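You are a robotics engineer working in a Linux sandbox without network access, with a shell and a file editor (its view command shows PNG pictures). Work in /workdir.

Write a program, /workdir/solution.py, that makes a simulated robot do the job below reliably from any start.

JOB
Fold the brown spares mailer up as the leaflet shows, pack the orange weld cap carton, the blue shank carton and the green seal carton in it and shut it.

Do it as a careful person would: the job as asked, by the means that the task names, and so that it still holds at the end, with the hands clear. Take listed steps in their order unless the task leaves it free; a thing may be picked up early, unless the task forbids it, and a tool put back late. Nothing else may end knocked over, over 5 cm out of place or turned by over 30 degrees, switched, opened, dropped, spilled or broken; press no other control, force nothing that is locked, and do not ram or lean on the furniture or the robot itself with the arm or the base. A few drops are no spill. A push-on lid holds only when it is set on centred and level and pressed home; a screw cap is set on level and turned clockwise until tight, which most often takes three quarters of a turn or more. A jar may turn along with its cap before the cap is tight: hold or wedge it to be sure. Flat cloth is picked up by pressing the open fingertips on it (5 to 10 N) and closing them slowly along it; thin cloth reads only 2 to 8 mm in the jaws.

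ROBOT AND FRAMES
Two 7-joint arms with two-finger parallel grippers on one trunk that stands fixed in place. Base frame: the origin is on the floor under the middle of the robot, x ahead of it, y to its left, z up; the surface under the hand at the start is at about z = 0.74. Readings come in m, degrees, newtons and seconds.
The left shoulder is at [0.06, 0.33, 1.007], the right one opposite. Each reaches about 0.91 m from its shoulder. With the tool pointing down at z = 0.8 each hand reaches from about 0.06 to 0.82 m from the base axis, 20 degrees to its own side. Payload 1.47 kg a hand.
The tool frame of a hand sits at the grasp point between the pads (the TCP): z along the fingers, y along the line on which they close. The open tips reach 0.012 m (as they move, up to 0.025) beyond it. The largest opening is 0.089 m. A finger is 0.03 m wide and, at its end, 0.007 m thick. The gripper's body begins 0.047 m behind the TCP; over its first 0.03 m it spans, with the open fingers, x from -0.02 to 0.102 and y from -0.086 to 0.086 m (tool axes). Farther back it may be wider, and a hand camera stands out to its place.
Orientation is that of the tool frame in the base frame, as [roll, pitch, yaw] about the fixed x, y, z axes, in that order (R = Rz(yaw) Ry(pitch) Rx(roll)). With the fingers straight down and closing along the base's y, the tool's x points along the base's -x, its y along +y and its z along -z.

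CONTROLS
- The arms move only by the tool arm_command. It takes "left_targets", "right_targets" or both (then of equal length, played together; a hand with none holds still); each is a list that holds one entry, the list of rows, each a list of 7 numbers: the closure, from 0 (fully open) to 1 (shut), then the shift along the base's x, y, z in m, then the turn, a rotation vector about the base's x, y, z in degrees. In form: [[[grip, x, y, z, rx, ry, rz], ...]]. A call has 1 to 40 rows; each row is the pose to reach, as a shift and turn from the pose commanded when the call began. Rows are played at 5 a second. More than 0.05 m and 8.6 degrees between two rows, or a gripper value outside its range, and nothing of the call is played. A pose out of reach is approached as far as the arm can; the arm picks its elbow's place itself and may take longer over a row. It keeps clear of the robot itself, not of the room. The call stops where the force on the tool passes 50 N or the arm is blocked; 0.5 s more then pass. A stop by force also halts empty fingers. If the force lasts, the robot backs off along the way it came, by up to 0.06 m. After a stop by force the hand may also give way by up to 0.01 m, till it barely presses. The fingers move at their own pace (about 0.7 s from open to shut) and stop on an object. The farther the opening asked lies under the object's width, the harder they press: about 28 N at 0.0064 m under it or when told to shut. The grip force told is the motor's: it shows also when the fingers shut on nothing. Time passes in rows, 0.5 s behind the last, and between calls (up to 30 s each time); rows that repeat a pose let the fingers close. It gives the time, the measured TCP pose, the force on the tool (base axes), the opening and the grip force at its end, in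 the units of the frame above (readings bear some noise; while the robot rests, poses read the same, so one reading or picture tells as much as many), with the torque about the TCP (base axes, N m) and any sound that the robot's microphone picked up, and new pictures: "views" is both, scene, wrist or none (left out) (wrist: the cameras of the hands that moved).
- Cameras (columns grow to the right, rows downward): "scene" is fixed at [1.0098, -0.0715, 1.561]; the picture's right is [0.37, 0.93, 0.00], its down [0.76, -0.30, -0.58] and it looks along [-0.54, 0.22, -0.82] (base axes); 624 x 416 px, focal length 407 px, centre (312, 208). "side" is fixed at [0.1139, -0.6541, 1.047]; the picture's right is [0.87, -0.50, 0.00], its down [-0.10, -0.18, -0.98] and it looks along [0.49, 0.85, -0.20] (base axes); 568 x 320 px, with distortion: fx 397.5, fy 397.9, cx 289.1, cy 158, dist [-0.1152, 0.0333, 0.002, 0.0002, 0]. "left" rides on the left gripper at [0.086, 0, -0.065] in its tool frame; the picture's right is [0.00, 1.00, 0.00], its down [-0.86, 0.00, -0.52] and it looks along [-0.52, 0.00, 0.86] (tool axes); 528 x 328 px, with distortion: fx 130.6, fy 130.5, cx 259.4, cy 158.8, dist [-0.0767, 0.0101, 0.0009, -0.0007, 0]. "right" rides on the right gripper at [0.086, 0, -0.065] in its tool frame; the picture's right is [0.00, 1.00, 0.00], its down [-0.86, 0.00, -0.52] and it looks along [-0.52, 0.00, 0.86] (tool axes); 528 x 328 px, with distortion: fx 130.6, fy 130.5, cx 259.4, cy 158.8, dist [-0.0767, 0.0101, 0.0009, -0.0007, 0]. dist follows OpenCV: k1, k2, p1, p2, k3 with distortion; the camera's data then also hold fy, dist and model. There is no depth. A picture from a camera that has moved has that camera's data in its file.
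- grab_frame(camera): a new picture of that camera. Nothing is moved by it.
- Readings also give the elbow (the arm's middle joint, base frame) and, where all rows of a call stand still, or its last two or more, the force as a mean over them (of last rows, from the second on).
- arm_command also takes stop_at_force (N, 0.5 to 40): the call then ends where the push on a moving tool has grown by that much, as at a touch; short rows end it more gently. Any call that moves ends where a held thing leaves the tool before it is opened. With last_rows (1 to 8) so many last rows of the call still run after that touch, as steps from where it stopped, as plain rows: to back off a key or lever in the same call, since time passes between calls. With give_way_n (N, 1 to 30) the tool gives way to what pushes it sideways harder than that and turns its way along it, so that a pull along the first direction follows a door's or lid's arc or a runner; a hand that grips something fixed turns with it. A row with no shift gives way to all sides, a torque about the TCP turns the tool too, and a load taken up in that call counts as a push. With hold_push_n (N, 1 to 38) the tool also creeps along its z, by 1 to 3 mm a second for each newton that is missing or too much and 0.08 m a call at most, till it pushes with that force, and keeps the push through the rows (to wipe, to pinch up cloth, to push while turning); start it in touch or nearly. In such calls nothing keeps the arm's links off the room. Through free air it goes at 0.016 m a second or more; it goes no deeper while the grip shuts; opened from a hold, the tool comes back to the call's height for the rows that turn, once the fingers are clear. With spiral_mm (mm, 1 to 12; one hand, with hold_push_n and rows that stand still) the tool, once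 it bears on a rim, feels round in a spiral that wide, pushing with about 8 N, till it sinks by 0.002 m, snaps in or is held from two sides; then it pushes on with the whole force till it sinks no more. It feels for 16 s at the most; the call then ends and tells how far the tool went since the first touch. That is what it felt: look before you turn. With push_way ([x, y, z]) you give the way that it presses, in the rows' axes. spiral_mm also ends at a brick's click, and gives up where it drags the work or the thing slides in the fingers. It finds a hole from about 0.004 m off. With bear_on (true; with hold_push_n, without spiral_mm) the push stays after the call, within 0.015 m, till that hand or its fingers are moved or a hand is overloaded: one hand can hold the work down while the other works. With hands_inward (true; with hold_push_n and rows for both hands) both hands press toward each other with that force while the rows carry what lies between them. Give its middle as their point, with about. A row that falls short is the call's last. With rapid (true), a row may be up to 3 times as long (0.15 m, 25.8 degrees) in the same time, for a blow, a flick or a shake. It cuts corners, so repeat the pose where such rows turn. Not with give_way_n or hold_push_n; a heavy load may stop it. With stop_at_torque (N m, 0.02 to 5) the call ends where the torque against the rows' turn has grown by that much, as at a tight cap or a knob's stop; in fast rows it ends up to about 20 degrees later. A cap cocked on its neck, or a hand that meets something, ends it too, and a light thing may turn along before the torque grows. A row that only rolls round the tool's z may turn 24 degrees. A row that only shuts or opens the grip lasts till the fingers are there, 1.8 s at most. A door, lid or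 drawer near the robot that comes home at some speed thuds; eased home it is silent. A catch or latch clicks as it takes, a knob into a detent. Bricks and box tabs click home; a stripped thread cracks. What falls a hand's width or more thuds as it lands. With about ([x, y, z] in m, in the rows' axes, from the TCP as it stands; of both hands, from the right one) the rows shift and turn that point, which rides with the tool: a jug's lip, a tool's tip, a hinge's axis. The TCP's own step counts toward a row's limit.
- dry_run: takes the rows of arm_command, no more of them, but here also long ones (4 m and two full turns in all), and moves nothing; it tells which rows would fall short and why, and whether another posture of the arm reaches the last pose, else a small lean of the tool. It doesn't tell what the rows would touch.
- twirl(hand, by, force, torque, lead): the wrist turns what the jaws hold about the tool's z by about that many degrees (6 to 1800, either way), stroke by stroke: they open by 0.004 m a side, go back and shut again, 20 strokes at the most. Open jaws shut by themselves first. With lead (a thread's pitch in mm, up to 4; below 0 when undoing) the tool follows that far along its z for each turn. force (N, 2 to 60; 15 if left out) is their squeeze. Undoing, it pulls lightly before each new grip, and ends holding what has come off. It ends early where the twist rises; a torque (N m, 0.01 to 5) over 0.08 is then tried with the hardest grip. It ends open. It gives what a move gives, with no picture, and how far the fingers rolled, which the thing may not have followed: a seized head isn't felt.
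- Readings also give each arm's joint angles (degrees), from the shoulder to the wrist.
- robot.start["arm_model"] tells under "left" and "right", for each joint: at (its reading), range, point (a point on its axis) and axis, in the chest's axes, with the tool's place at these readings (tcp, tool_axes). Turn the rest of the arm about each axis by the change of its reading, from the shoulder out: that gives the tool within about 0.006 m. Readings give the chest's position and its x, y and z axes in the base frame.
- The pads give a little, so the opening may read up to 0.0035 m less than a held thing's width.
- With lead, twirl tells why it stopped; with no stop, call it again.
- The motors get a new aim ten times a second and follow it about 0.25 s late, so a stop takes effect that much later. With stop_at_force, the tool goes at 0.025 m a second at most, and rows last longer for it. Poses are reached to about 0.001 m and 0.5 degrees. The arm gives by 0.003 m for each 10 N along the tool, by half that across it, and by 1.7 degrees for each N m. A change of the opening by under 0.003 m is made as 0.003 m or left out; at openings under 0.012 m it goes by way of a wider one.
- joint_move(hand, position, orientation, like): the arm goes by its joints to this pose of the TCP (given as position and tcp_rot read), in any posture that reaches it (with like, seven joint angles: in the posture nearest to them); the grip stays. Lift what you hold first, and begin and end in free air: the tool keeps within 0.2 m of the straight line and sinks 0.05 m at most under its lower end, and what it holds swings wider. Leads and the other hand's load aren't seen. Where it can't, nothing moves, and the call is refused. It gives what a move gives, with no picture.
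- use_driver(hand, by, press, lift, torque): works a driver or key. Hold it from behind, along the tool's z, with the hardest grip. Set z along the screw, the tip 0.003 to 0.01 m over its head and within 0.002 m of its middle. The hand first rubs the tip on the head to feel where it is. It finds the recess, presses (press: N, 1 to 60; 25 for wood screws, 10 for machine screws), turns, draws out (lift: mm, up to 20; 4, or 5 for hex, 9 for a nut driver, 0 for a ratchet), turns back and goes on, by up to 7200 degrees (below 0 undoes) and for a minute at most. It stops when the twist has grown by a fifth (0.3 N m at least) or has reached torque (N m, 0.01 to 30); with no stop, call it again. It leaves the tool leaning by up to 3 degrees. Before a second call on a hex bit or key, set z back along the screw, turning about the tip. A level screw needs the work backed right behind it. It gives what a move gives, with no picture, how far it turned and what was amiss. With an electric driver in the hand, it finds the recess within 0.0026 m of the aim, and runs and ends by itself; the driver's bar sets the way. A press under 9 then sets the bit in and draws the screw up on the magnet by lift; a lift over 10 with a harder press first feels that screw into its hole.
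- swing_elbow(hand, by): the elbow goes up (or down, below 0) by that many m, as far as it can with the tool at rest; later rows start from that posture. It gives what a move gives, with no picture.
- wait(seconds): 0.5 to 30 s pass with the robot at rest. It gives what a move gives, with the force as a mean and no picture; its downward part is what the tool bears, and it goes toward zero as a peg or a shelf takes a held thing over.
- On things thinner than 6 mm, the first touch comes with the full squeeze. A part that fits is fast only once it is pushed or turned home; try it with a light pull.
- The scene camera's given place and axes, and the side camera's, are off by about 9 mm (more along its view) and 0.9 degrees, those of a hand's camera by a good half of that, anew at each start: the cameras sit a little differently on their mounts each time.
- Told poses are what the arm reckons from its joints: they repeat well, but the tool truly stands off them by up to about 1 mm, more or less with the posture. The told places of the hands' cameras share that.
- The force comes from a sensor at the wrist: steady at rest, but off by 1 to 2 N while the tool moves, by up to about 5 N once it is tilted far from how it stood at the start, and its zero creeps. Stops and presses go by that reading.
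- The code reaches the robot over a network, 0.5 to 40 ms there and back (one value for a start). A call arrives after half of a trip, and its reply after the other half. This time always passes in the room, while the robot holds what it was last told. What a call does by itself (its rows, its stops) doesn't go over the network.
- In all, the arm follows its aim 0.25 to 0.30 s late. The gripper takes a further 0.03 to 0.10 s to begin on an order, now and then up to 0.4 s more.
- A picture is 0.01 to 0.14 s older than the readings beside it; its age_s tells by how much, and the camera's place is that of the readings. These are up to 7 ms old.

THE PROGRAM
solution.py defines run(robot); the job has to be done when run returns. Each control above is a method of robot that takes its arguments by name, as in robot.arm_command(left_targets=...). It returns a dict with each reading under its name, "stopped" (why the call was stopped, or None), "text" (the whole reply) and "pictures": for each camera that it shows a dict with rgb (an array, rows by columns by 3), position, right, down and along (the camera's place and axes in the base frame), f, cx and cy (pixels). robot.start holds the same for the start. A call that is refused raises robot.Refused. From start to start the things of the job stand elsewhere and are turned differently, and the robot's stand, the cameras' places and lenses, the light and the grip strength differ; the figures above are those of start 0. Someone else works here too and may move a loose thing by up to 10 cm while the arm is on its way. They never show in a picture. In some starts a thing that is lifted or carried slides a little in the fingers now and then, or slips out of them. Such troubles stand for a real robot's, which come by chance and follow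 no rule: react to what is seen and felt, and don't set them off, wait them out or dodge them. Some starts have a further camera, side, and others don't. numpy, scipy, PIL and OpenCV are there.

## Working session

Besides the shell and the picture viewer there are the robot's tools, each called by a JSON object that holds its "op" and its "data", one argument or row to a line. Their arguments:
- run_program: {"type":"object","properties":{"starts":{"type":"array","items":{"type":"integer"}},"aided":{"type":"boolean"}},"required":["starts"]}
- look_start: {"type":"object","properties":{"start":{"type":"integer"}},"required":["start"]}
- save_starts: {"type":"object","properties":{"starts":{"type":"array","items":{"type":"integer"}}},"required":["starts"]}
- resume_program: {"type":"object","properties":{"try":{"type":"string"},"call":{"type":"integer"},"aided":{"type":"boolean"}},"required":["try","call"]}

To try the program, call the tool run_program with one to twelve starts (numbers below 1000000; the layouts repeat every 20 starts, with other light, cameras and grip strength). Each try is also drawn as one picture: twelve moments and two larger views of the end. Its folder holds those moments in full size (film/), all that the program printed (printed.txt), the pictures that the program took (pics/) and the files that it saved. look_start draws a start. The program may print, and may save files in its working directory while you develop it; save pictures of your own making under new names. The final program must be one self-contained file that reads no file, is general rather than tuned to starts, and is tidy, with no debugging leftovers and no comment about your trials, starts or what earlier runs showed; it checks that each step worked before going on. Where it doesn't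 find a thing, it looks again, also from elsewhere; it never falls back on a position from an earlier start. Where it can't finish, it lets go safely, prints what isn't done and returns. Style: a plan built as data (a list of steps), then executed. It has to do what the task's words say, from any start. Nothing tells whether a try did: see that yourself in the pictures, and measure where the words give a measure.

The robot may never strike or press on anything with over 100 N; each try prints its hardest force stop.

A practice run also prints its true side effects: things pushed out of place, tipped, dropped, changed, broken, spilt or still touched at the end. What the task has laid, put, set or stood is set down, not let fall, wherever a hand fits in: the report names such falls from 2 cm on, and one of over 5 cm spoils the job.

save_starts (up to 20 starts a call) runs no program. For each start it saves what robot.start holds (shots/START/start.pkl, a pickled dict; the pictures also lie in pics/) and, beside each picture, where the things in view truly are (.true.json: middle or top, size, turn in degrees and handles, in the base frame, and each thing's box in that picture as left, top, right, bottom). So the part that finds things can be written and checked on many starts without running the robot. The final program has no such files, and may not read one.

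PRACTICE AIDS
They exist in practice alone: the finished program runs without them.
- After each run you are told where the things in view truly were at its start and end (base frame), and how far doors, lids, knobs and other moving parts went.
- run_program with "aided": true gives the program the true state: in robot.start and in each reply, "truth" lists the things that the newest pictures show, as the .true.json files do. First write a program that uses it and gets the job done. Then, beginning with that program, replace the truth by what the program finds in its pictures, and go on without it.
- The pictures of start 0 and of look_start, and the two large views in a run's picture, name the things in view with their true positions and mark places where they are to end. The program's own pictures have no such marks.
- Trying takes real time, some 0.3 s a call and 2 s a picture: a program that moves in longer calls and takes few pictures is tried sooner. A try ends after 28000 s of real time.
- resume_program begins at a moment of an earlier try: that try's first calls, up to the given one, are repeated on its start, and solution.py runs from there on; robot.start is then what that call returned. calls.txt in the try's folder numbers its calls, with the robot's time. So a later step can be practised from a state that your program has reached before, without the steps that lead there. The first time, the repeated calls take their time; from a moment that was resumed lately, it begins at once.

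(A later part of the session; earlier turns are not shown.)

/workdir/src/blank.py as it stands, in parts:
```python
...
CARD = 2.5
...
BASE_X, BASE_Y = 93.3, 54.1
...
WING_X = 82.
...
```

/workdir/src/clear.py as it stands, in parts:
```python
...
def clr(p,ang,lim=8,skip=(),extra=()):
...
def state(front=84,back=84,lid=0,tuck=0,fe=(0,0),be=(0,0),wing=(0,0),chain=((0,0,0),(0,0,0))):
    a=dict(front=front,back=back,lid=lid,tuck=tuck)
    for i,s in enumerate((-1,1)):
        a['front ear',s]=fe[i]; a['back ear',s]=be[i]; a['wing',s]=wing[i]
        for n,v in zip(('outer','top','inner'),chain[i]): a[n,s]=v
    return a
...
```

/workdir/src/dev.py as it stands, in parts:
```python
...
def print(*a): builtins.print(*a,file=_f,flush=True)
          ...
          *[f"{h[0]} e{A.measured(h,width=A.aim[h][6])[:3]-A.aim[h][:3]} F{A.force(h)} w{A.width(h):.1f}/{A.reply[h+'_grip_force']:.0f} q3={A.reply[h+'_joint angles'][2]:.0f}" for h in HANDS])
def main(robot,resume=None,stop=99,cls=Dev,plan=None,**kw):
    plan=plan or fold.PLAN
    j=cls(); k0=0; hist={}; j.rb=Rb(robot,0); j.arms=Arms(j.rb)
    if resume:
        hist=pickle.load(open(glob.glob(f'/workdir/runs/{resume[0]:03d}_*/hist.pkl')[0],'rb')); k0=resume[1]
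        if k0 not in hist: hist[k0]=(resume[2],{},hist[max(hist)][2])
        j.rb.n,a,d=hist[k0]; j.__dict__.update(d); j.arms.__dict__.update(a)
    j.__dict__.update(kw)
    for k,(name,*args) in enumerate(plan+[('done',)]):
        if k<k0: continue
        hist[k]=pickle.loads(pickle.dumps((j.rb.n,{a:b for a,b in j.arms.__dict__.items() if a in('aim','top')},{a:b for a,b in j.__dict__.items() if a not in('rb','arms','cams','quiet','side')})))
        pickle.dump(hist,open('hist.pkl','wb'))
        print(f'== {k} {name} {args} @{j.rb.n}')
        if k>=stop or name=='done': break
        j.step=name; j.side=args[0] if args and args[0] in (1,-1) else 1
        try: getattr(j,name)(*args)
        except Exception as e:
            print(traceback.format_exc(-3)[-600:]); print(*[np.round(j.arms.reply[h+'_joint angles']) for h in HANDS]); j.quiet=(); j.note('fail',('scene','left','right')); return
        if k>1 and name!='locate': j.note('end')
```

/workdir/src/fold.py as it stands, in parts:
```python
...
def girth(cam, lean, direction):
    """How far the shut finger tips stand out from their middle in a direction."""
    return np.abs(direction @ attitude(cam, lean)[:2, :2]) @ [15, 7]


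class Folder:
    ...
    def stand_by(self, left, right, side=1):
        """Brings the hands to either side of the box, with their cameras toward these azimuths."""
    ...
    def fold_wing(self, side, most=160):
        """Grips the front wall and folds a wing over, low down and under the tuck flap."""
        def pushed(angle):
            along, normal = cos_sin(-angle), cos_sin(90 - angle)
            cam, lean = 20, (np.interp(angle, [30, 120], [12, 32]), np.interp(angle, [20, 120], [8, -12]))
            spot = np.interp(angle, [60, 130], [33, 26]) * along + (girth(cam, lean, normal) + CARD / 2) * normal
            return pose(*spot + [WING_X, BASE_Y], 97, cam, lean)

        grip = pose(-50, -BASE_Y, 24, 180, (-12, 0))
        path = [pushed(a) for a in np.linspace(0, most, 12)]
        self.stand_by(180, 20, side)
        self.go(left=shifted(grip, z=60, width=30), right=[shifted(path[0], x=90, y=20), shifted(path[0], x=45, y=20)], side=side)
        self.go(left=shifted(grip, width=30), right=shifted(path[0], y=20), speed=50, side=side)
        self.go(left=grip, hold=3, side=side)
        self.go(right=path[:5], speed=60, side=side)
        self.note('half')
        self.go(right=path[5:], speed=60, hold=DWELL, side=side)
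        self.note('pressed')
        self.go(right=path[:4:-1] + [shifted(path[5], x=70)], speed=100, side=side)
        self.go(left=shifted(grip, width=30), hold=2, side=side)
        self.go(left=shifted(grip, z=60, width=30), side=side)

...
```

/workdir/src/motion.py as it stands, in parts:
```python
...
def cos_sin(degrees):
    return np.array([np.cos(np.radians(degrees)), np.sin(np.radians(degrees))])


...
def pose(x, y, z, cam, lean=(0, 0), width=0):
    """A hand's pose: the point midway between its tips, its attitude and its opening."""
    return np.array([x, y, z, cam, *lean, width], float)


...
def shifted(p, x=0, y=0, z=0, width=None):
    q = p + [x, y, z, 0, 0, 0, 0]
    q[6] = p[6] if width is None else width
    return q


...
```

```bash
cd /workdir; cat src/clear.py; cat src/fake.py; cat rect.py mont.py top.py; cat shots/11/pics/000_scene.true.json | head -c 6000
```

```text
"""offline clearance between gripper and panels"""
from blank import *
np.set_printoptions(precision=1,suppress=True,linewidth=200)
def _box(x0,x1,y0,y1,h0,h1,step=4):
    g=[np.linspace(a,b,max(2,int(abs(b-a)/step)+2)) for a,b in((x0,x1),(y0,y1),(h0,h1))]
    P=np.stack(np.meshgrid(*g,indexing='ij'),-1); m=np.ones(P.shape[:3],bool); m[1:-1,1:-1,1:-1]=False
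    return P[m]
def grip_pts(w):
    """tool frame points (x, y, height above tip)"""
    o={}; h=w/2; fl=np.interp(w,[0,45,89],[50,70,82]); d=np.interp(w,[0,45,89],[0,1.5,16.8])
    f=[_box(-15,15,h,h+7,0,10,2),_box(-15,15,h,h+12,10,42,3)]
    for t in np.linspace(0,1,6): f.append(_box(-15,15,h+(12-8)*1+t*(fl-h-16),h+12+t*(fl-h-12),42+20*t,46+20*t,4))
    f.append(_box(-15,15,fl-20,fl,62,100,5))
    f=np.vstack(f); o['fin']=np.vstack([f,f*[1,-1,1]]); 
    o['tip']=o['fin'][o['fin'][:,2]<=42]; o['knuckle']=o['fin'][o['fin'][:,2]>42]; del o['fin']
    o['body']=np.vstack([_box(-26,26,-52,52,72-d,105-d,6),_box(-55,35,-52,52,105-d,145-d,6),_box(-42,42,-42,42,145-d,260-d,8)])
    o['cam']=np.vstack([_box(82,112,-22,22,90-d,120-d,5),_box(35,100,-15,15,115-d,150-d,6)])
    return o
def world(p):
    R=attitude(p[3],p[4:6]); return {k:(v*[1,1,-1])@R.T+p[:3] for k,v in grip_pts(p[6]).items()}
def pdist(P,poly):
    poly=np.array(poly,float); a=poly; b=np.roll(poly,-1,0); e=b-a
    d=P[:,None,:2]-a; t=np.clip((d*e).sum(-1)/(e*e).sum(-1),0,1); dd=np.linalg.norm(d-t[...,None]*e,axis=-1).min(1)
    cr=e[:,0]*d[...,1]-e[:,1]*d[...,0]; ins=(cr>=0).all(1)|(cr<=0).all(1)
    return np.hypot(np.where(ins,0,dd),P[:,2]-HINGE_Z)-CARD/2
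def nm(k): return k if isinstance(k,str) else k[0]+'-+'[k[1]>0]
def clr(p,ang,lim=8,skip=(),extra=()):
    W=world(p); pl=panel_places(ang); o=[]
    for k,(_,_,_,poly) in PANELS.items():
        if k in skip: continue
        R,t=pl[k]
        for part,P in W.items():
            d=pdist((P-t)@R,poly).min()
            if d<lim: o.append(f'{part}/{nm(k)}:{d:.0f}')
    for part,P in W.items():
        if P[:,2].min()<(0 if part=='tip' else lim): o.append(f'{part}/table:{P[:,2].min():.0f}')
        for n,c,s in extra:
            d=np.linalg.norm(np.maximum(np.abs(P-c)-np.array(s)/2,0),axis=1).min()
            if d<lim: o.append(f'{part}/{n}:{d:.0f}')
    return ' '.join(o)
def hh(p,q):
    from scipy.spatial import cKDTree
    return cKDTree(np.vstack(list(world(p).values()))).query(np.vstack(list(world(q).values())))[0].min()
def state(front=84,back=84,lid=0,tuck=0,fe=(0,0),be=(0,0),wing=(0,0),chain=((0,0,0),(0,0,0))):
    a=dict(front=front,back=back,lid=lid,tuck=tuck)
    for i,s in enumerate((-1,1)):
        a['front ear',s]=fe[i]; a['back ear',s]=be[i]; a['wing',s]=wing[i]
        for n,v in zip(('outer','top','inner'),chain[i]): a[n,s]=v
    return a
def draw(file,items,scale=1.3):
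    """items: list of (angles,[poses]); three orthographic views each"""
    rows=[]
    for ang,ps in items:
        pl=panel_places(ang); ims=[]
        for ax in ((0,2),(1,2),(0,1)):
            im=np.full((int(260*scale),int(340*scale),3),255,np.uint8)
            off=np.array([170,20 if ax[1]==2 else 130])
            px=lambda P:np.int32(np.c_[(P[:,ax[0]]+off[0])*scale,im.shape[0]-(P[:,ax[1]]+off[1])*scale])
            for p,c in zip(ps,((200,120,120),(120,190,120))):
                for P in world(p).values():
                    for u in px(P): cv2.circle(im,tuple(map(int,u)),0,c)
            for k,(_,_,_,poly) in PANELS.items():
                R,t=pl[k]; cv2.polylines(im,[px(np.c_[poly,np.full(len(poly),HINGE_Z)]@R.T+t)],True,(20,60,160))
            ims.append(im)
        rows.append(np.hstack(ims))
    cv2.imwrite(file,np.vstack(rows))
"""offline reach check: python3 fake.py"""
import sys,pickle,numpy as np
from scipy.spatial.transform import Rotation as Ro
from lab import Arm,T
from motion import *
import fold
st=pickle.load(open('/workdir/shots/11/start.pkl','rb'))
class Fake:
    class Refused(Exception): pass
    def __init__(s):
        s.A={h:Arm(st['arm_model'][h],np.array([0,0,1.007])) for h in HANDS}
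        s.q={h:np.array(st[h+'_joint angles']) for h in HANDS}
        s.M={h:T(np.array(st[h+'_position'])*1000,Ro.from_euler('xyz',st[h+'_tcp_rot'],degrees=True).as_matrix()) for h in HANDS}
        s.w={h:88.8 for h in HANDS}; s.start=s.rep(); s.n=0; s.reset()
    def reset(s): s.stat={h:[] for h in HANDS}; s.bad=[]
    def rep(s):
        r={'stopped':None,'text':''}
        for h in HANDS:
            r[h+'_position']=s.M[h][:3,3]/1000; r[h+'_tcp_rot']=Ro.from_matrix(s.M[h][:3,:3]).as_euler('xyz',degrees=True); r[h+'_grip_width']=s.w[h]/1000; r[h+'_ft_force']=np.zeros(3); r[h+'_joint angles']=s.q[h]
        return r
    def joint_move(s,hand,position,orientation,like):
        s.M[hand]=T(np.array(position)*1000,Ro.from_euler('xyz',orientation,degrees=True).as_matrix())
        s.q[hand],ok=s.A[hand].ik(s.M[hand],like)
        if not ok: s.bad.append((hand,'jm'))
        return s.rep()
    def arm_command(s,**k):
        s.n+=1
        for h in HANDS:
            if h+'_targets' not in k: continue
            C=s.M[h]; rows=k[h+'_targets'][0]; prev=C
            for i,r in enumerate(rows):
                M=T(C[:3,3]+np.array(r[1:4])*1000,Ro.from_rotvec(r[4:],degrees=True).as_matrix()@C[:3,:3])
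                if np.linalg.norm(M[:3,3]-prev[:3,3])>50 or np.degrees(Ro.from_matrix(M[:3,:3]@prev[:3,:3].T).magnitude())>8.6: s.bad.append((h,'long row',s.n))
                prev=M; s.M[h]=M; s.w[h]=(1-r[0])*88.8
                if i%2 and i<len(rows)-1: continue
                q0=s.q[h]; q,ok=s.A[h].ik(M,q0)
                if not ok or np.abs(q-q0).max()>100: s.bad.append((h,s.n,i,np.round(q).astype(int).tolist(),np.round(M[:3,3]).tolist()))
                s.q[h]=q; s.stat[h].append(q)
        return s.rep()
class J(fold.Folder):
    def note(s,*a,**k): pass
    def locate(s):
        if not hasattr(s,'box'): s.box=np.array([0,s.edge+130,20.])
if __name__=='__main__':
    want=sys.argv[1:]
    for edge in (190,370):
        f=Fake(); j=J(); j.arms=Arms(f); j.edge=edge
        for name,*a in fold.PLAN:
            if name!='home':
                for h in HANDS: f.q[h]=f.A[h].posture(f.M[h]) if f.A[h].posture(f.M[h]) is not None else f.q[h]
            f.reset(); getattr(j,name)(*a)
            o=' '.join(f"{h[0]}: q4 {Q[:,3].min():.0f}..{Q[:,3].max():.0f} q5 {Q[:,4].min():.0f}..{Q[:,4].max():.0f} q6 {Q[:,5].min():.0f}..{Q[:,5].max():.0f} q7 {Q[:,6].min():.0f}..{Q[:,6].max():.0f}" for h in HANDS for Q in [np.array(f.stat[h])] if len(Q))
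            if not want or name in want or f.bad: print(edge,name,*a,o,'BAD %d'%len(f.bad) if f.bad else '',f.bad[:1] or '')
import pickle,numpy as np,cv2
def proj(c,P):
    d=P-c['position']; x=d@c['right']; y=d@c['down']; z=d@c['along']
    z=np.maximum(z,1e-4)
    x=x/z;y=y/z
    if 'dist' in c:
        k1,k2,p1,p2,k3=c['dist']; r2=x*x+y*y; f=1+k1*r2+k2*r2**2+k3*r2**3
        x,y=x*f+2*p1*x*y+p2*(r2+2*x*x), y*f+p1*(r2+2*y*y)+2*p2*x*y
    return np.stack([c['cx']+c['f']*x,c['cy']+c.get('fy',c['f'])*y],-1)
def rect(c,ctr,yaw,z,ext,res):
    xs=np.arange(ext[0],ext[1],res); ys=np.arange(ext[3],ext[2],-res)
    X,Y=np.meshgrid(xs,ys); a=np.radians(yaw)
    P=np.stack([ctr[0]+X*np.cos(a)-Y*np.sin(a),ctr[1]+X*np.sin(a)+Y*np.cos(a),X*0+z],-1)
    uv=proj(c,P).astype(np.float32)
    return cv2.remap(c['rgb'],uv[...,0],uv[...,1],cv2.INTER_CUBIC)
if __name__=='__main__':
    o=pickle.load(open('runs/002_start8/out.pkl','rb'))
    for k in (3,4,1):
        im=rect(o[k][1],(0.339,0.031),-106,0.742,(-.22,.22,-.12,.27),0.0003)[:,:,::-1].copy()
        for x in range(-220,221,20):
            px=int((x/1000+.22)/.0003); cv2.line(im,(px,0),(px,8),(255,0,0)); cv2.putText(im,str(x),(px-12,20),0,.4,(255,0,0))
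        for y in range(-120,271,20):
            py=int((.27-y/1000)/.0003); cv2.line(im,(0,py),(8,py),(255,0,0)); cv2.putText(im,str(y),(10,py+4),0,.4,(255,0,0))
        cv2.imwrite(f'v/r{k}.png',im)
import sys,cv2,numpy as np
# mont.py out cols scale crop(x0,y0,x1,y1 or -) files...
out,cols,sc,crop=sys.argv[1],int(sys.argv[2]),float(sys.argv[3]),sys.argv[4]
ims=[]
for f in sys.argv[5:]:
    im=cv2.imread(f)
    if crop!='-':
        x0,y0,x1,y1=map(int,crop.split(',')); im=im[y0:y1,x0:x1]
    im=cv2.resize(im,None,fx=sc,fy=sc,interpolation=cv2.INTER_CUBIC if sc>1 else cv2.INTER_AREA)
    cv2.putText(im,f.split('/')[-1][:-4],(3,14),0,0.5,(0,255,255),1)
    ims.append(im)
H=max(i.shape[0] for i in ims);W=max(i.shape[1] for i in ims)
ims=[cv2.copyMakeBorder(i,0,H-i.shape[0],0,W-i.shape[1],0) for i in ims]
while len(ims)%cols: ims.append(np.zeros_like(ims[0]))
cv2.imwrite(out,np.vstack([np.hstack(ims[i:i+cols]) for i in range(0,len(ims),cols)]))
import pickle,sys,numpy as np,cv2
from rect import *
ims=[]
for s in map(int,sys.argv[2:]):
    st=pickle.load(open(f'shots/{s}/start.pkl','rb'))
    res=0.003
    c=st['pictures']['scene']
    # columns: base y from +0.6 to -0.6 ; rows: x from 1.1 to 0
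    ys=np.arange(0.6,-0.6,-res); xs=np.arange(1.1,0.0,-res)
    Y,X=np.meshgrid(ys,xs); P=np.stack([X,Y,X*0+.74],-1)
    uv=proj(c,P).astype(np.float32)
    im=cv2.remap(c['rgb'],uv[...,0],uv[...,1],cv2.INTER_LINEAR)[:,:,::-1].copy()
    for x in np.arange(0.1,1.05,0.1):
        r=int((1.1-x)/res); cv2.line(im,(195,r),(205,r),(0,0,255)); cv2.putText(im,f'{x:.1f}',(0,r+4),0,.35,(0,255,255))
    cv2.putText(im,str(s),(360,20),0,.7,(0,255,255),2)
    ims.append(im)
while len(ims)%4: ims.append(ims[0]*0)
cv2.imwrite(sys.argv[1],np.vstack([np.hstack(ims[i:i+4]) for i in range(0,len(ims),4)]))
{"time_s": 0.0, "things": [{"name": "brown spares mailer", "centre": [0.445, 0.05, 0.741], "size": [0.186, 0.108, 0.003], "yaw": -99.0, "tilt": 0, "foot_top_z": [0.74, 0.743], "box": [263, 208, 370, 282]}, {"name": "orange weld cap carton", "centre": [0.409, 0.374, 0.753], "size": [0.056, 0.038, 0.026], "yaw": 71.0, "tilt": 0, "foot_top_z": [0.74, 0.766], "box": [164, 330, 205, 367]}, {"name": "brown spares mailer inside", "top": [0.449, 0.05, 0.743], "size": [0.142, 0.081], "yaw": -99.0}, {"name": "blue shank carton", "centre": [0.387, -0.355, 0.753], "size": [0.105, 0.028, 0.026], "yaw": 2.0, "tilt": 0, "foot_top_z": [0.74, 0.766], "box": [444, 149, 491, 185]}, {"name": "green seal carton", "centre": [0.615, 0.353, 0.75], "size": [0.048, 0.038, 0.02], "yaw": -17.0, "tilt": 0, "foot_top_z": [0.74, 0.76], "box": [125, 251, 152, 282]}, {"name": "brown spares mailer right wall top", "centre": [0.422, -0.096, 0.741], "moves": "turns", "axis": [-0.99, 0.16, 0.0], "pivot": [0.423, -0.092, 0.741], "now": 0.0, "shut_open": [90.0, 0.0], "box": [361, 199, 392, 231]}, {"name": "brown spares mailer right inner wall", "centre": [0.418, -0.124, 0.741], "handles": [[0.415, -0.141, 0.741]], "moves": "turns",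 "axis": [-0.99, 0.16, 0.0], "pivot": [0.422, -0.099, 0.741], "now": 0.0, "shut_open": [90.0, 0.0], "box": [364, 191, 410, 230]}, {"name": "brown spares mailer right outer wall", "centre": [0.427, -0.067, 0.741], "moves": "turns", "axis": [-0.99, 0.16, 0.0], "pivot": [0.431, -0.042, 0.741], "now": -0.0, "shut_open": [90.0, 0.0], "box": [341, 199, 391, 242]}, {"name": "brown spares mailer right back ear", "centre": [0.505, -0.074, 0.741], "handles": [[0.498, -0.092, 0.741]], "moves": "turns", "axis": [-0.99, 0.16, 0.0], "pivot": [0.51, -0.051, 0.741], "now": 0.0, "shut_open": [90.0, 0.0], "box": [327, 190, 356, 208]}, {"name": "brown spares mailer right front ear", "centre": [0.35, -0.049, 0.741], "handles": [[0.351, -0.068, 0.741]], "moves": "turns", "axis": [-0.99, 0.16, 0.0], "pivot": [0.352, -0.026, 0.741], "now": -0.0, "shut_open": [90.0, 0.0], "box": [370, 234, 399, 259]}, {"name": "brown spares mailer left inner wall", "centre": [0.473, 0.224, 0.741], "handles": [[0.476, 0.241, 0.741]], "moves": "turns", "axis": [0.99, -0.16, 0.0], "pivot": [0.469, 0.199, 0.741], "now": 0.0, "shut_open": [90.0, 0.0], "box": [215, 256, 262, 305]}, {"name": "brown spares mailer right lid wing", "centre": [0.586, -0.074, 0.741], "handles": [[0.595, -0.091, 0.741]], "moves": "turns", "axis": [-0.99, 0.16, 0.0], "pivot": [0.586, -0.055, 0.741], "now": 0.0, "shut_open": [90.0, 0.0], "box": [301, 166, 329, 194]}, {"name": "brown spares mailer left wall top", "centre": [0.468, 0.196, 0.741], "moves": "turns", "axis": [0.99, -0.16, 0.0], "pivot": [0.468, 0.193, 0.741], "now": 0.0, "shut_open": [90.0, 0.0], "box": [238, 254, 265, 294]}, {"name": "brown spares mailer back wall", "centre": [0.524, 0.038, 0.741], "moves": "turns", "axis": [-0.16, -0.99, 0.0], "pivot": [0.499, 0.042, 0.741], "now":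 -0.0, "shut_open": [90.0, 0.0], "box": [253, 194, 339, 242]}, {"name": "brown spares mailer left back ear", "centre": [0.54, 0.15, 0.741], "handles": [[0.539, 0.169, 0.741]], "moves": "turns", "axis": [0.99, -0.16, 0.0], "pivot": [0.539, 0.126, 0.741], "now": 0.0, "shut_open": [90.0, 0.0], "box": [235, 226, 264, 251]}, {"name": "brown spares mailer left outer wall", "centre": [0.464, 0.168, 0.741], "moves": "turns", "axis": [0.99, -0.16, 0.0], "pivot": [0.46, 0.142, 0.741], "now": -0.0, "shut_open": [90.0, 0.0], "box": [240, 243, 290, 295]}]}
```

View /workdir/start0/pics/000_scene.png

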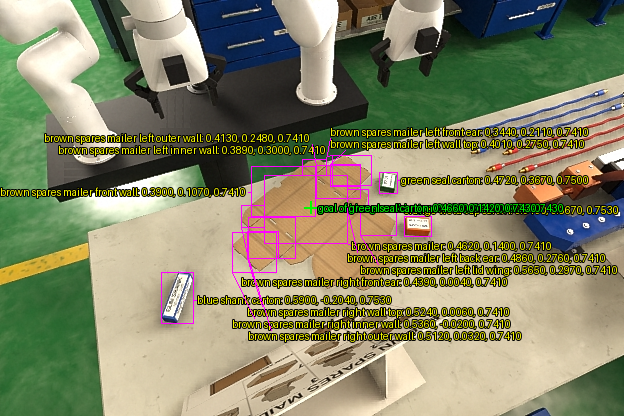

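```bash
cd /workdir; ls -t v | head -50; ls runs | tail -5; ./L | tail -30; python3 - <<E
import json
for n in (0,11):
  for c in ('scene','left','right'):
    t=json.load(open(f'shots/{n}/pics/000_{c}.true.json'))
    for x in t['things']:
        if 'lid' in x['name'] or 'tuck' in x['name']: print(n,c,x)
E
```

```text
a.png
m.png
top_a.png
g.png
t1.png
t0.png
r1.png
r4.png
r3.png
m2.png
leaf.png
all1.png
all0.png
s0_side.png
s0_left.png
s0_right.png
s0_scene.png
041_start11
042_start11
043_start11
044_start11
045_start11
== 13 locate [] @145
== 14 fold_tuck [] @146
[152] pinched d[0. -1. 0.] t0 bw=89 fw=89 | l e[-0.4 0.3 -1.3] F[1.6 1.3 -0.6] w2.7/24 q3=7 r e[0.1 -0.2 0.5] F[0.1 0.4 -0.2] w0.0/20 q3=-11
[155] pressed d[0. -3. 0.] t5 bw=90 lid=4 tf=150 | l e[-0.4 0.6 -1.5] F[0.7 3. -1.] w3.2/24 q3=7 r e[-1.9 -1.7 2.7] F[-0. -2.6 4.5] w0.0/20 q3=-9
[159] end d[0. 0. 0.] t0 bw=90 fw=89 tf=89 | l e[-0.9 -0.1 -0.8] F[1.5 1.5 -1.1] w44.0/0 q3=1 r e[0.6 0.2 -0.3] F[-0.1 0.3 0.1] w0.0/20 q3=-26
== 15 fold_wing [1] @159
[163] astride d[0. 2. 0.] t1 bw=90 tf=130 | l e[-0.7 0.2 -1.2] F[0.4 -0.2 1.4] w36.5/1 q3=26 r e[-0.3 0. 0.6] F[-0.4 0.6 0.] w0.0/20 q3=-3
[165] pinched d[-4. 1. -1.] t2 bw=90 tf=172 | l e[-0.5 0.2 -0.9] F[0.2 0.4 -0.3] w9.2/19 q3=25 r e[-0.2 -0.1 0.6] F[-0.2 0.5 -0.2] w0.0/20 q3=-3
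[168] pressed d[-14. 8. 1.] t2 lid=3 rlw=124 tf=172 | l e[-11.1 5.2 -0.9] F[-16.5 5.1 -0.2] w9.2/18 q3=25 r e[9.3 -1.8 -1.6] F[17.1 -5.6 4.] w0.0/20 q3=2
[172] end d[-1. 3. -1.] t0 rlw=72 tf=104 | l e[-0.3 0.2 -0.7] F[0.2 0.1 -0.4] w59.7/0 q3=25 r e[0.3 -0.3 0.2] F[0.1 0.5 -0.1] w0.0/20 q3=-5
== 16 fold_wing [-1] @172
[176] astride d[-1. 4. 0.] t0 bw=90 rlw=72 tf=131 | l e[0. 0.1 -0.5] F[0.4 0.6 0.] w0.0/20 q3=20 r e[0.5 -0.2 0.4] F[0.2 0.3 0.7] w36.5/1 q3=2
[178] pinched d[1. 1. 1.] t1 bw=90 rlw=72 tf=172 | l e[-0.3 0. -0.6] F[0.4 0.3 0.1] w0.0/20 q3=20 r e[0.4 -0.1 0.4] F[-0.3 0.2 0.] w8.4/20 q3=1
[181] pressed d[10. 9. -1.] t1 bw=90 llw=128 rlw=72 tf=172 | l e[-7. -1.7 -2.3] F[-14.4 -4.9 3.5] w0.0/20 q3=25 r e[10.4 5.6 -0.2] F[14.3 4.9 -0.2] w8.4/20 q3=0
[185] end d[0. 3. 0.] t0 fw=89 llw=75 rlw=72 tf=104 | l e[0.1 0.6 -0.3] F[0.5 0.2 0.2] w0.0/20 q3=15 r e[0.2 -0.4 0.4] F[-0.2 0.4 -0.4] w59.9/0 q3=2
== 17 locate [] @185
== 18 shut [] @186
[193] guide d[-1. 0. 0.] t0 bw=90 fw=90 llw=75 rlw=72 tf=104 | l e[-0.7 0.4 -0.9] F[0.7 0.4 -0.2] w0.0/20 q3=22 r e[-0.8 1. 5.2] F[2.5 -1. 9.9] w0.0/20 q3=-16
[195] lid d[-1. 0. 0.] t3 fw=91 llw=75 lid=31 rlw=71 tf=104 | l e[-0.6 5. 6.6] F[0.6 6.1 10.6] w0.0/20 q3=24 r e[-0.8 -0.2 5.2] F[2.4 -3.1 10.3] w0.0/21 q3=-16
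[197] lid d[-2. -2. 2.] t3 fw=92 liw=84 llw=73 lwt=96 lid=32 riw=84 rlw=69 rwt=96 tf=104 | l e[-1.2 22.3 31.2] F[-5.5 19.4 44.1] w0.0/20 q3=24 r e[-0.8 -1.5 5.2] F[3.2 -5.4 11.7] w0.0/21 q3=-16
[199] lid d[-18. -39. 32.] t0 bw=92 fw=92 llw=71 lid=31 rlw=67 tf=104 | l e[-1.7 6.7 8.3] F[-4.5 6.2 13.6] w0.0/20 q3=25 r e[-0.8 -0.2 6.1] F[4.5 -3.9 12.5] w0.0/21 q3=-16
[201] lid d[-18. -39. 32.] t0 bw=92 fw=92 llw=69 lid=31 rlw=65 tf=104 | l e[-2.2 12.8 15.4] F[-8.7 10.6 24.3] w0.0/20 q3=25 r e[-0.8 -0.2 6.] F[4.7 -4.2 13.2] w0.0/21 q3=-16
[204] lid d[3. -68. 48.] t0 bw=91 llw=68 lid=14 rlw=65 tf=104 | l e[-0.4 0. -0.7] F[0.3 0.6 -0.3] w0.0/20 q3=26 r e[-0.2 -0.1 -0.4] F[-0.4 0.5 -0.1] w0.0/22 q3=-24
[206] lid d[4. -69. 48.] t0 bw=91 llw=68 lid=14 rlw=65 tf=104 | l e[-0.5 0.1 -1.1] F[0.1 0.8 -0.3] w0.0/20 q3=26 r e[-0.2 -0.1 -0.3] F[-0.4 0.5 -0.1] w0.0/21 q3=-24
[208] lid d[4. -69. 47.] t0 bw=91 llw=68 lid=14 rlw=65 tf=104 | l e[-0.5 0.7 -0.9] F[0.5 0.4 -0.2] w0.0/20 q3=26 r e[-0.2 -0.1 -0.3] F[-0.4 0.4 -0.1] w0.0/22 q3=-24
[210] off d[4. -69. 47.] t0 bw=91 fw=91 llw=68 lid=14 rlw=65 tf=104 | l e[-1.1 0.3 -1.2] F[0.6 0. -0.2] w0.0/20 q3=23 r e[-0.2 -0.1 -0.3] F[-0.4 0.5 -0.1] w0.0/22 q3=-24
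[211] end d[4. -69. 47.] t0 bw=91 fw=91 llw=68 lid=14 rlw=65 tf=104 | l e[-1.1 0.3 -1.2] F[0.6 0. -0.2] w0.0/20 q3=23 r e[-0.2 -0.1 -0.3] F[-0.4 0.5 -0.1] w0.0/22 q3=-24
== 19 done [] @211
0 scene {'name': 'brown spares mailer left lid wing', 'centre': [0.565, 0.297, 0.741], 'handles': [[0.569, 0.317, 0.741]], 'moves': 'turns', 'axis': [0.91, 0.42, 0.0], 'pivot': [0.57, 0.28, 0.741], 'now': 0.0, 'shut_open': [90.0, 0.0], 'box': [360, 210, 396, 235]}
0 left {'name': 'brown spares mailer left lid wing', 'centre': [0.565, 0.297, 0.741], 'handles': [[0.569, 0.317, 0.741]], 'moves': 'turns', 'axis': [0.91, 0.42, 0.0], 'pivot': [0.57, 0.28, 0.741], 'now': 0.0, 'shut_open': [90.0, 0.0], 'box': [225, 146, 249, 169]}
0 right {'name': 'brown spares mailer left lid wing', 'centre': [0.565, 0.297, 0.741], 'handles': [[0.569, 0.317, 0.741]], 'moves': 'turns', 'axis': [0.91, 0.42, 0.0], 'pivot': [0.57, 0.28, 0.741], 'now': 0.0, 'shut_open': [90.0, 0.0], 'box': [349, 154, 361, 174]}
11 scene {'name': 'brown spares mailer right lid wing', 'centre': [0.586, -0.074, 0.741], 'handles': [[0.595, -0.091, 0.741]], 'moves': 'turns', 'axis': [-0.99, 0.16, 0.0], 'pivot': [0.586, -0.055, 0.741], 'now': 0.0, 'shut_open': [90.0, 0.0], 'box': [301, 166, 329, 194]}
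11 left {'name': 'brown spares mailer right lid wing', 'centre': [0.586, -0.074, 0.741], 'handles': [[0.595, -0.091, 0.741]], 'moves': 'turns', 'axis': [-0.99, 0.16, 0.0], 'pivot': [0.586, -0.055, 0.741], 'now': 0.0, 'shut_open': [90.0, 0.0], 'box': [101, 116, 122, 149]}
11 right {'name': 'brown spares mailer right lid wing', 'centre': [0.586, -0.074, 0.741], 'handles': [[0.595, -0.091, 0.741]], 'moves': 'turns', 'axis': [-0.99, 0.16, 0.0], 'pivot': [0.586, -0.055, 0.741], 'now': 0.0, 'shut_open': [90.0, 0.0], 'box': [260, 148, 279, 174]}
```

View /workdir/v/leaf.png

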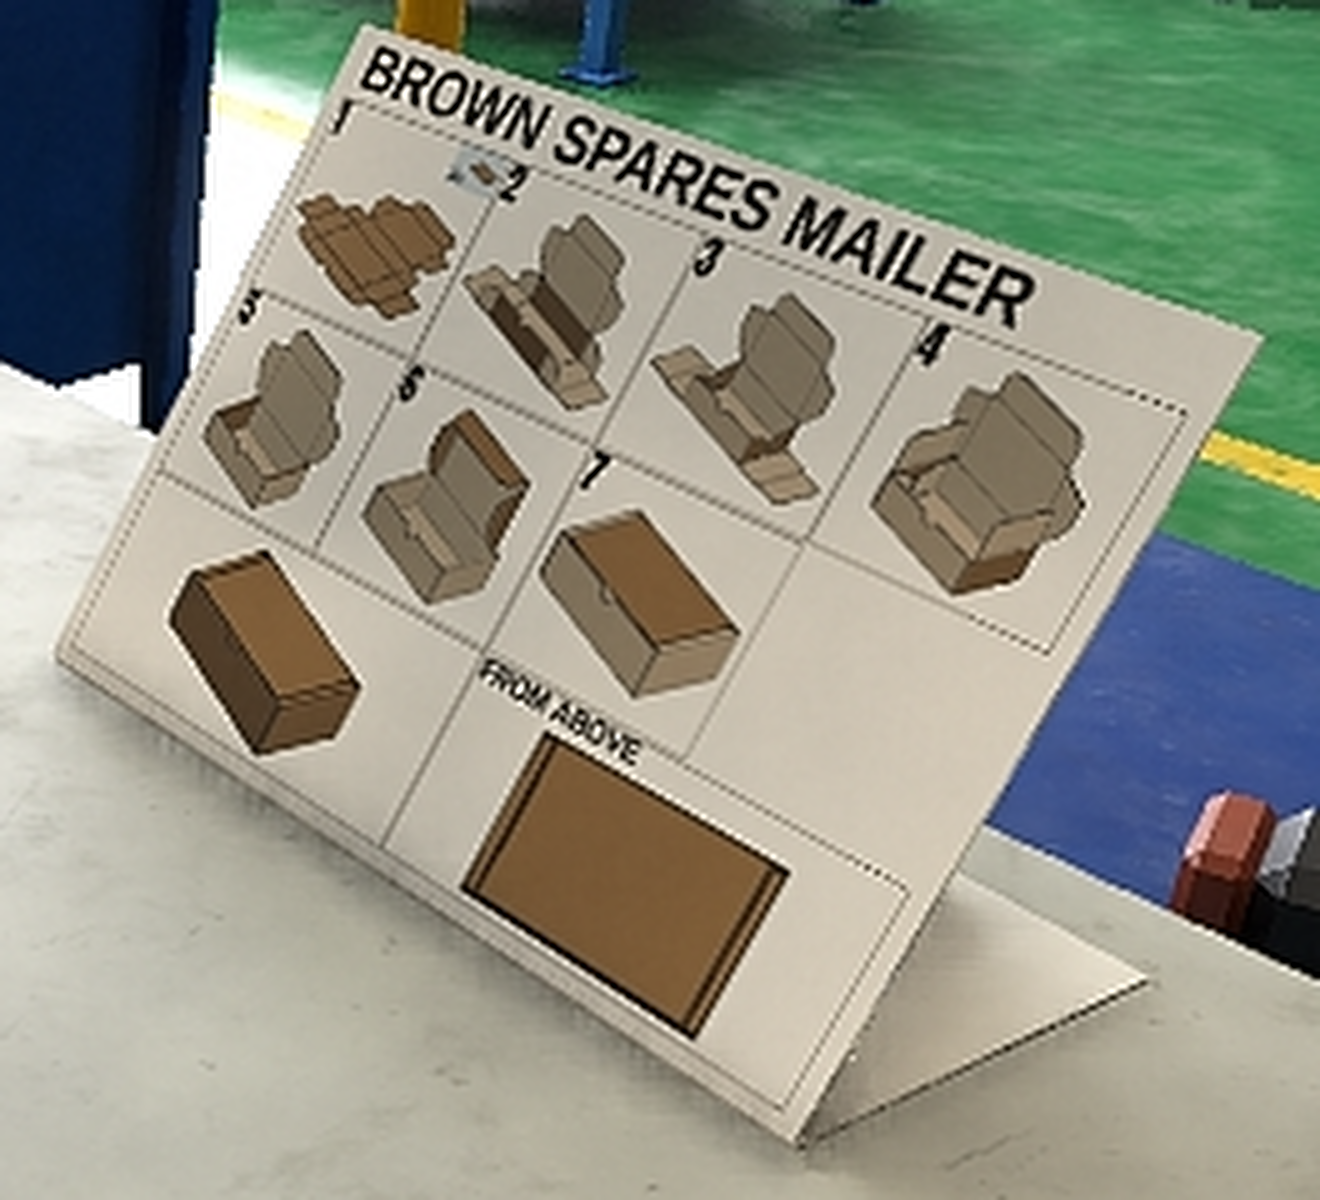

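```bash
cd /workdir; ls runs/045_start11 runs/045_start11/pics | head -80; python3 - <<E
import json,glob
seen={}
for f in glob.glob('shots/*/pics/*.true.json'):
    for x in json.load(open(f))['things']:
        if 'shut_open' in x: seen.setdefault(x['name'],set()).add(tuple(x['shut_open']))
for k,v in seen.items(): print(k,v)
E
```

```text
runs/045_start11:
calls.txt
film
film.png
hist.pkl
log.txt
pics
printed.txt
solution.py

runs/045_start11/pics:
182_right.json
182_right.png
183_scene.json
183_scene.png
190_right.json
190_right.png
193_right.json
193_right.png
198_right.json
198_right.png
202_right.json
202_right.png
204_right.json
204_right.png
208_right.json
208_right.png
212_right.json
212_right.png
216_left.json
216_left.png
218_left.json
218_left.png
222_left.json
222_left.png
226_left.json
226_left.png
227_scene.json
227_scene.png
233_left.json
233_left.png
234_right.json
234_right.png
236_left.json
236_left.png
239_left.json
239_left.png
241_left.json
241_left.png
243_left.json
243_left.png
246_left.json
246_left.png
248_left.json
248_left.png
250_left.json
250_left.png
252_left.json
252_left.png
253_right.json
253_right.png
brown spares mailer right inner wall {(90.0, 0.0)}
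brown spares mailer right wall top {(90.0, 0.0)}
brown spares mailer right outer wall {(90.0, 0.0)}
brown spares mailer right back ear {(90.0, 0.0)}
brown spares mailer left back ear {(90.0, 0.0)}
brown spares mailer back wall {(90.0, 0.0)}
brown spares mailer left outer wall {(90.0, 0.0)}
brown spares mailer left wall top {(90.0, 0.0)}
brown spares mailer left lid wing {(90.0, 0.0)}
brown spares mailer right front ear {(90.0, 0.0)}
brown spares mailer lid {(90.0, 0.0)}
brown spares mailer left inner wall {(90.0, 0.0)}
brown spares mailer right lid wing {(90.0, 0.0)}
brown spares mailer front wall {(90.0, 0.0)}
brown spares mailer tuck flap {(90.0, 0.0)}
brown spares mailer left front ear {(90.0, 0.0)}
```

```bash
cd /workdir/src; cat > /tmp/w.py <<'E'
import sys; sys.path.insert(0,'/workdir/src')
from clear import *
from fold import *
done=((90,92,87),)*2
def pushed(angle,cam,L,z,r):
    along, normal = cos_sin(-angle), cos_sin(90 - angle)
    lean = (np.interp(angle, [30, 120], [20, L[0]]), np.interp(angle, [20, 110], [8, L[1]]))
    spot = r * along + (girth(cam, lean, normal) + CARD / 2) * normal
    return pose(*spot + [WING_X, BASE_Y], z, cam, lean)
for cam,L,z,r in ((20,(45,-17),85,30),(-10,(45,-17),85,28),(160,(45,-17),85,28),(90,(45,-20),85,28),(-15,(42,-20),85,28)):
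    print(cam,L,z,r)
    for a in (0,30,60,90,120,145,160):
        p=pushed(a,cam,L,z,r)
        print('  ',a,p[:3],clr(p,state(90,90,0,100,(90,90),(90,90),(92,a),done),10))
for g in (pose(-50,-54,24,180,(-12,0),30),pose(-50,-54,28,180,(-25,-8),26),pose(-50,-54,68,180,(-25,-8),26),pose(-55,-54,30,180,(-18,-10),24)):
    print(g,clr(g,state(90,90,0,100,(90,90),(90,90),(92,0),done),12))
E
python3 /tmp/w.py
```

```text
20 (45, -17) 85 30
   0 [112.   66.7  85. ] tip/wing+:-1 knuckle/wing+:-1
   30 [116.3  53.5  85. ] tip/wing+:-1 knuckle/wing+:6
   60 [111.1  36.2  85. ] tip/wing+:-0
   90 [96.4 24.1 85. ] tip/wing+:0
   120 [76.6 22.6 85. ] tip/wing+:-0
   145 [61.7 30.7 85. ] tip/lid:8 knuckle/lid:5 knuckle/tuck:6 tip/wing+:0 knuckle/wing+:8
   160 [57.1 34.7 85. ] tip/lid:4 knuckle/lid:1 knuckle/tuck:3 body/tuck:9 tip/wing+:0 knuckle/wing+:2
-10 (45, -17) 85 28
   0 [110.   65.1  85. ] tip/wing+:-1 knuckle/wing+:-1
   30 [112.4  50.7  85. ] tip/wing+:-1 knuckle/wing+:-0
   60 [109.6  37.7  85. ] tip/wing+:-0
   90 [96.3 26.1 85. ] tip/wing+:0
   120 [78.8 23.6 85. ] tip/wing+:-0
   145 [66.2 27.9 85. ] tip/wing+:0
   160 [59.6 33.9 85. ] tip/lid:9 knuckle/lid:9 tip/wing+:0 knuckle/wing+:9
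160 (45, -17) 85 28
   0 [110.   67.2  85. ] tip/wing+:-1 knuckle/wing+:-1
   30 [111.3  48.8  85. ] tip/wing+:-1 knuckle/wing+:-1
   60 [108.7  37.2  85. ] tip/wing+:-0 knuckle/wing+:8
   90 [96.6 26.1 85. ] tip/wing+:0
   120 [78.6 23.7 85. ] tip/wing+:0
   145 [66.8 27.1 85. ] tip/wing+:0
   160 [60.1 32.3 85. ] tip/lid:9 tip/wing+:0
90 (45, -20) 85 28
   0 [110.   70.4  85. ] tip/wing+:0 knuckle/wing+:6
   30 [114.9  55.1  85. ] knuckle/lid:7 knuckle/tuck:10 tip/wing+:-0 knuckle/wing+:3
   60 [108.4  37.   85. ] tip/wing+:-0 knuckle/wing+:6
   90 [90.  26.1 85. ] tip/wing+:1
   120 [77.1 24.6 85. ] tip/wing+:0
   145 [67.  26.7 85. ] knuckle/tuck:6 tip/wing+:0
   160 [60.7 30.7 85. ] tip/lid:7 knuckle/tuck:0 tip/wing+:0
-15 (42, -20) 85 28
   0 [110.   66.2  85. ] tip/wing+:-1 knuckle/wing+:-1
   30 [111.8  49.8  85. ] tip/wing+:-1 knuckle/wing+:-1
   60 [109.4  37.6  85. ] tip/wing+:-0 knuckle/wing+:9
   90 [96.9 26.1 85. ] tip/wing+:0
   120 [78.9 23.6 85. ] tip/wing+:0
   145 [66.5 27.5 85. ] tip/wing+:0
   160 [59.8 33.2 85. ] tip/lid:10 tip/wing+:0
[-50. -54.  24. 180. -12.   0.  30.] body/tuck:11 knuckle/wing-:2
[-50. -54.  28. 180. -25.  -8.  26.] tip/front:8 tip/front ear-:11 tip/top-:7 knuckle/top-:11 tip/inner-:7 knuckle/inner-:11
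[-50. -54.  68. 180. -25.  -8.  26.] 
[-55. -54.  30. 180. -18. -10.  24.] tip/front:6 tip/front ear-:11 tip/top-:7 tip/inner-:7
```

```bash
cd /workdir/src; python3 - <<'E'
import re
s=open('fold.py').read()
s=s.replace("""cam, lean = 20, (np.interp(angle, [30, 120], [12, 32]), np.interp(angle, [20, 120], [8, -12]))
            spot = np.interp(angle, [60, 130], [33, 26]) * along + (girth(cam, lean, normal) + CARD / 2) * normal
            return pose(*spot + [WING_X, BASE_Y], 97, cam, lean)""","""cam, lean = -15, (np.interp(angle, [0, 100], [28, 45]), np.interp(angle, [20, 130], [12, -20]))
            spot = 28 * along + (girth(cam, lean, normal) + CARD / 2) * normal
            return pose(*spot + [WING_X, BASE_Y], 87, cam, lean)""")
s=s.replace("grip = pose(-50, -BASE_Y, 24, 180, (-12, 0))","grip = pose(-50, -BASE_Y, 30, 180, (-18, -8))")
s=s.replace("self.stand_by(180, 20, side)","self.stand_by(180, -15, side)")
s=s.replace("shifted(grip, z=60, width=30)","shifted(grip, x=-10, y=-5, z=40, width=26)").replace("shifted(grip, width=30)","shifted(grip, width=26)")
open('fold.py','w').write(s)
s=open('dev.py').read()
s=s.replace("def main(robot,resume=None,stop=99,cls=Dev,plan=None,**kw):\n    plan=plan or fold.PLAN","def main(robot,resume=None,stop=99,cls=Dev,plan=None,steps=None,**kw):\n    plan=plan or fold.PLAN\n    if steps: plan=[None]*resume[1]+[x if isinstance(x,tuple) else (x,) for x in steps]")
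open('dev.py','w').write(s)
E
python3 fake.py fold_wing shut fold_ears; cd ..; ./D "resume=(45,17),steps=['locate',('fold_wing',1),('fold_wing',-1),'locate','shut'],cams=('work',),quiet=('half',)"
```

```text
190 fold_ears 1 l: q4 150..152 q5 -12..55 q6 23..54 q7 58..131 r: q4 125..171 q5 -16..130 q6 -23..55 q7 -170..134  
190 fold_ears -1 l: q4 116..160 q5 -163..179 q6 -42..49 q7 -169..116 r: q4 149..159 q5 -6..56 q6 22..46 q7 -100..105 BAD 2 [('left', 54, 6, [12, 12, 0, 160, -41, -25, -24], [420.0, 136.0, 785.0])]
190 fold_wing 1 l: q4 138..161 q5 0..60 q6 8..62 q7 51..106 r: q4 120..151 q5 -0..111 q6 29..67 q7 -75..120  
190 fold_wing -1 l: q4 121..160 q5 0..108 q6 23..59 q7 31..117 r: q4 147..159 q5 -0..59 q6 7..48 q7 66..120  
190 shut l: q4 119..150 q5 0..57 q6 24..62 q7 64..117 r: q4 149..176 q5 -31..20 q6 22..46 q7 -165..116  
370 fold_ears 1 l: q4 137..140 q5 -13..46 q6 27..53 q7 63..126 r: q4 98..143 q5 -165..180 q6 -41..54 q7 -162..178 BAD 23 [('right', 40, 16, [37, 24, 0, 118, 150, -16, 167], [480.0, -97.0, 786.0])]
370 fold_ears -1 l: q4 102..143 q5 -179..175 q6 -43..50 q7 -163..178 r: q4 136..147 q5 -5..47 q6 27..46 q7 -104..102 BAD 25 [('left', 52, 16, [39, 16, 0, 143, 63, -9, -103], [480.0, 117.0, 786.0])]
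370 fold_wing 1 l: q4 124..149 q5 0..59 q6 12..63 q7 53..101 r: q4 104..139 q5 -0..102 q6 31..65 q7 -78..117  
370 fold_wing -1 l: q4 105..148 q5 0..100 q6 25..64 q7 36..115 r: q4 133..147 q5 -0..57 q6 12..50 q7 67..117  
370 shut l: q4 105..137 q5 0..55 q6 28..61 q7 66..115 r: q4 136..166 q5 -28..24 q6 22..46 q7 -168..106  
```

{"op": "resume_program", "data": {
  "try": "045_start11",
  "call": 185,
  "aided": true
}}

```text
start 11: the program crashed; ended at 390 s after 0 calls; force stops 0; side effects: none; picture: runs/046_start11/film.png
truly, at the start (base frame, m): brown spares mailer middle [0.445, 0.05, 0.741], turned -99.0 degrees; orange weld cap carton middle [0.409, 0.374, 0.753], turned 71.0 degrees; brown spares mailer inside top [0.449, 0.05, 0.743], turned -99.0 degrees; blue shank carton middle [0.387, -0.355, 0.753], turned 2.0 degrees; green seal carton middle [0.615, 0.353, 0.75], turned -17.0 degrees; brown spares mailer right wall top middle [0.422, -0.096, 0.741], turned to 0.0 degrees (shut 90.0, open 0.0); brown spares mailer right inner wall middle [0.418, -0.124, 0.741], turned to 0.0 degrees (shut 90.0, open 0.0); brown spares mailer right outer wall middle [0.427, -0.067, 0.741], turned to -0.0 degrees (shut 90.0, open 0.0); brown spares mailer right back ear middle [0.505, -0.074, 0.741], turned to 0.0 degrees (shut 90.0, open 0.0); brown spares mailer right front ear middle [0.35, -0.049, 0.741], turned to -0.0 degrees (shut 90.0, open 0.0); brown spares mailer left inner wall middle [0.473, 0.224, 0.741], turned to 0.0 degrees (shut 90.0, open 0.0); brown spares mailer right lid wing middle [0.586, -0.074, 0.741], turned to 0.0 degrees (shut 90.0, open 0.0); brown spares mailer left wall top middle [0.468, 0.196, 0.741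], turned to 0.0 degrees (shut 90.0, open 0.0); brown spares mailer back wall middle [0.524, 0.038, 0.741], turned to -0.0 degrees (shut 90.0, open 0.0); brown spares mailer left back ear middle [0.54, 0.15, 0.741], turned to 0.0 degrees (shut 90.0, open 0.0); brown spares mailer left outer wall middle [0.464, 0.168, 0.741], turned to -0.0 degrees (shut 90.0, open 0.0)
truly, at the end (base frame, m): brown spares mailer middle [0.406, 0.029, 0.741], turned -90.0 degrees; orange weld cap carton middle [0.409, 0.374, 0.753], turned 71.0 degrees; brown spares mailer inside top [0.41, 0.029, 0.743], turned -90.0 degrees; blue shank carton middle [0.387, -0.355, 0.753], turned 2.0 degrees; green seal carton middle [0.615, 0.353, 0.75], turned -17.0 degrees; brown spares mailer tuck flap middle [0.436, 0.029, 0.891], turned to 104.1 degrees (shut 90.0, open 0.0); brown spares mailer left lid wing middle [0.44, 0.116, 0.846], turned to 75.1 degrees (shut 90.0, open 0.0); brown spares mailer right lid wing middle [0.442, -0.058, 0.846], turned to 72.2 degrees (shut 90.0, open 0.0); brown spares mailer left wall top middle [0.405, 0.119, 0.792], turned to 92.0 degrees (shut 90.0, open 0.0); brown spares mailer lid middle [0.459, 0.029, 0.845], turned to 0.8 degrees (shut 90.0, open 0.0); brown spares mailer left outer wall middle [0.405, 0.122, 0.767], turned to 89.4 degrees (shut 90.0, open 0.0); brown spares mailer left inner wall middle [0.405, 0.115, 0.767], turned to 87.2 degrees (shut 90.0, open 0.0); brown spares mailer right wall top middle [0.406, -0.061, 0.792], turned to 92.9 degrees (shut 90.0, open 0.0); brown spares mailer right inner wall middle [0.406, -0.057, 0.767], turned to 86.3 degrees (shut 90.0, open 0.0); brown spares mailer right outer wall middle [0.406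, -0.065, 0.767], turned to 89.5 degrees (shut 90.0, open 0.0); brown spares mailer back wall middle [0.459, 0.029, 0.767], turned to 90.1 degrees (shut 90.0, open 0.0)
truly, parts that move: brown spares mailer right wall top turns from 90 (shut) to 0 (open) degrees: 0 at the start, 0 to 92.9 on the way, 92.9 at the end; brown spares mailer right inner wall turns from 90 (shut) to 0 (open) degrees: 0 at the start, 0 to 86.3 on the way, 86.3 at the end; brown spares mailer right outer wall turns from 90 (shut) to 0 (open) degrees: -0 at the start, -0 to 89.5 on the way, 89.5 at the end; brown spares mailer right back ear turns from 90 (shut) to 0 (open) degrees: 0 at the start, 0 to 0 on the way, 0 at the end; brown spares mailer right front ear turns from 90 (shut) to 0 (open) degrees: -0 at the start, -0 to -0 on the way, -0 at the end; brown spares mailer left inner wall turns from 90 (shut) to 0 (open) degrees: 0 at the start, 0 to 87.2 on the way, 87.2 at the end; brown spares mailer right lid wing turns from 90 (shut) to 0 (open) degrees: 0 at the start, 0 to 123.6 on the way, 72.2 at the end; brown spares mailer left wall top turns from 90 (shut) to 0 (open) degrees: 0 at the start, 0 to 92 on the way, 92 at the end
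Traceback (most recent call last):
  File "solution.py", line 3, in run
    def run(robot): dev.main(robot,resume=(45,17),steps=['locate',('fold_wing',1),('fold_wing',-1),'locate','shut'],cams=('work',),quiet=('half',))
                    ~~~~~~~~^^^^^^^^^^^^^^^^^^^^^^^^^^^^^^^^^^^^^^^^^^^^^^^^^^^^^^^^^^^^^^^^^^^^^^^^^^^^^^^^^^^^^^^^^^^^^^^^^^^^^^^^^^^^^^^^^^^^^^^
  File "/workdir/src/dev.py", line 48, in main
    for k,(name,*args) in enumerate(plan+[('done',)]):
          ^^^^^^^^^^^^
TypeError: cannot unpack non-iterable NoneType object
```

```bash
cd /workdir; ./L
```

```text
(no output)
```

```bash
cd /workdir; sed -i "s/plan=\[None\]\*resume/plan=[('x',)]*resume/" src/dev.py
```

```text
(no output)
```

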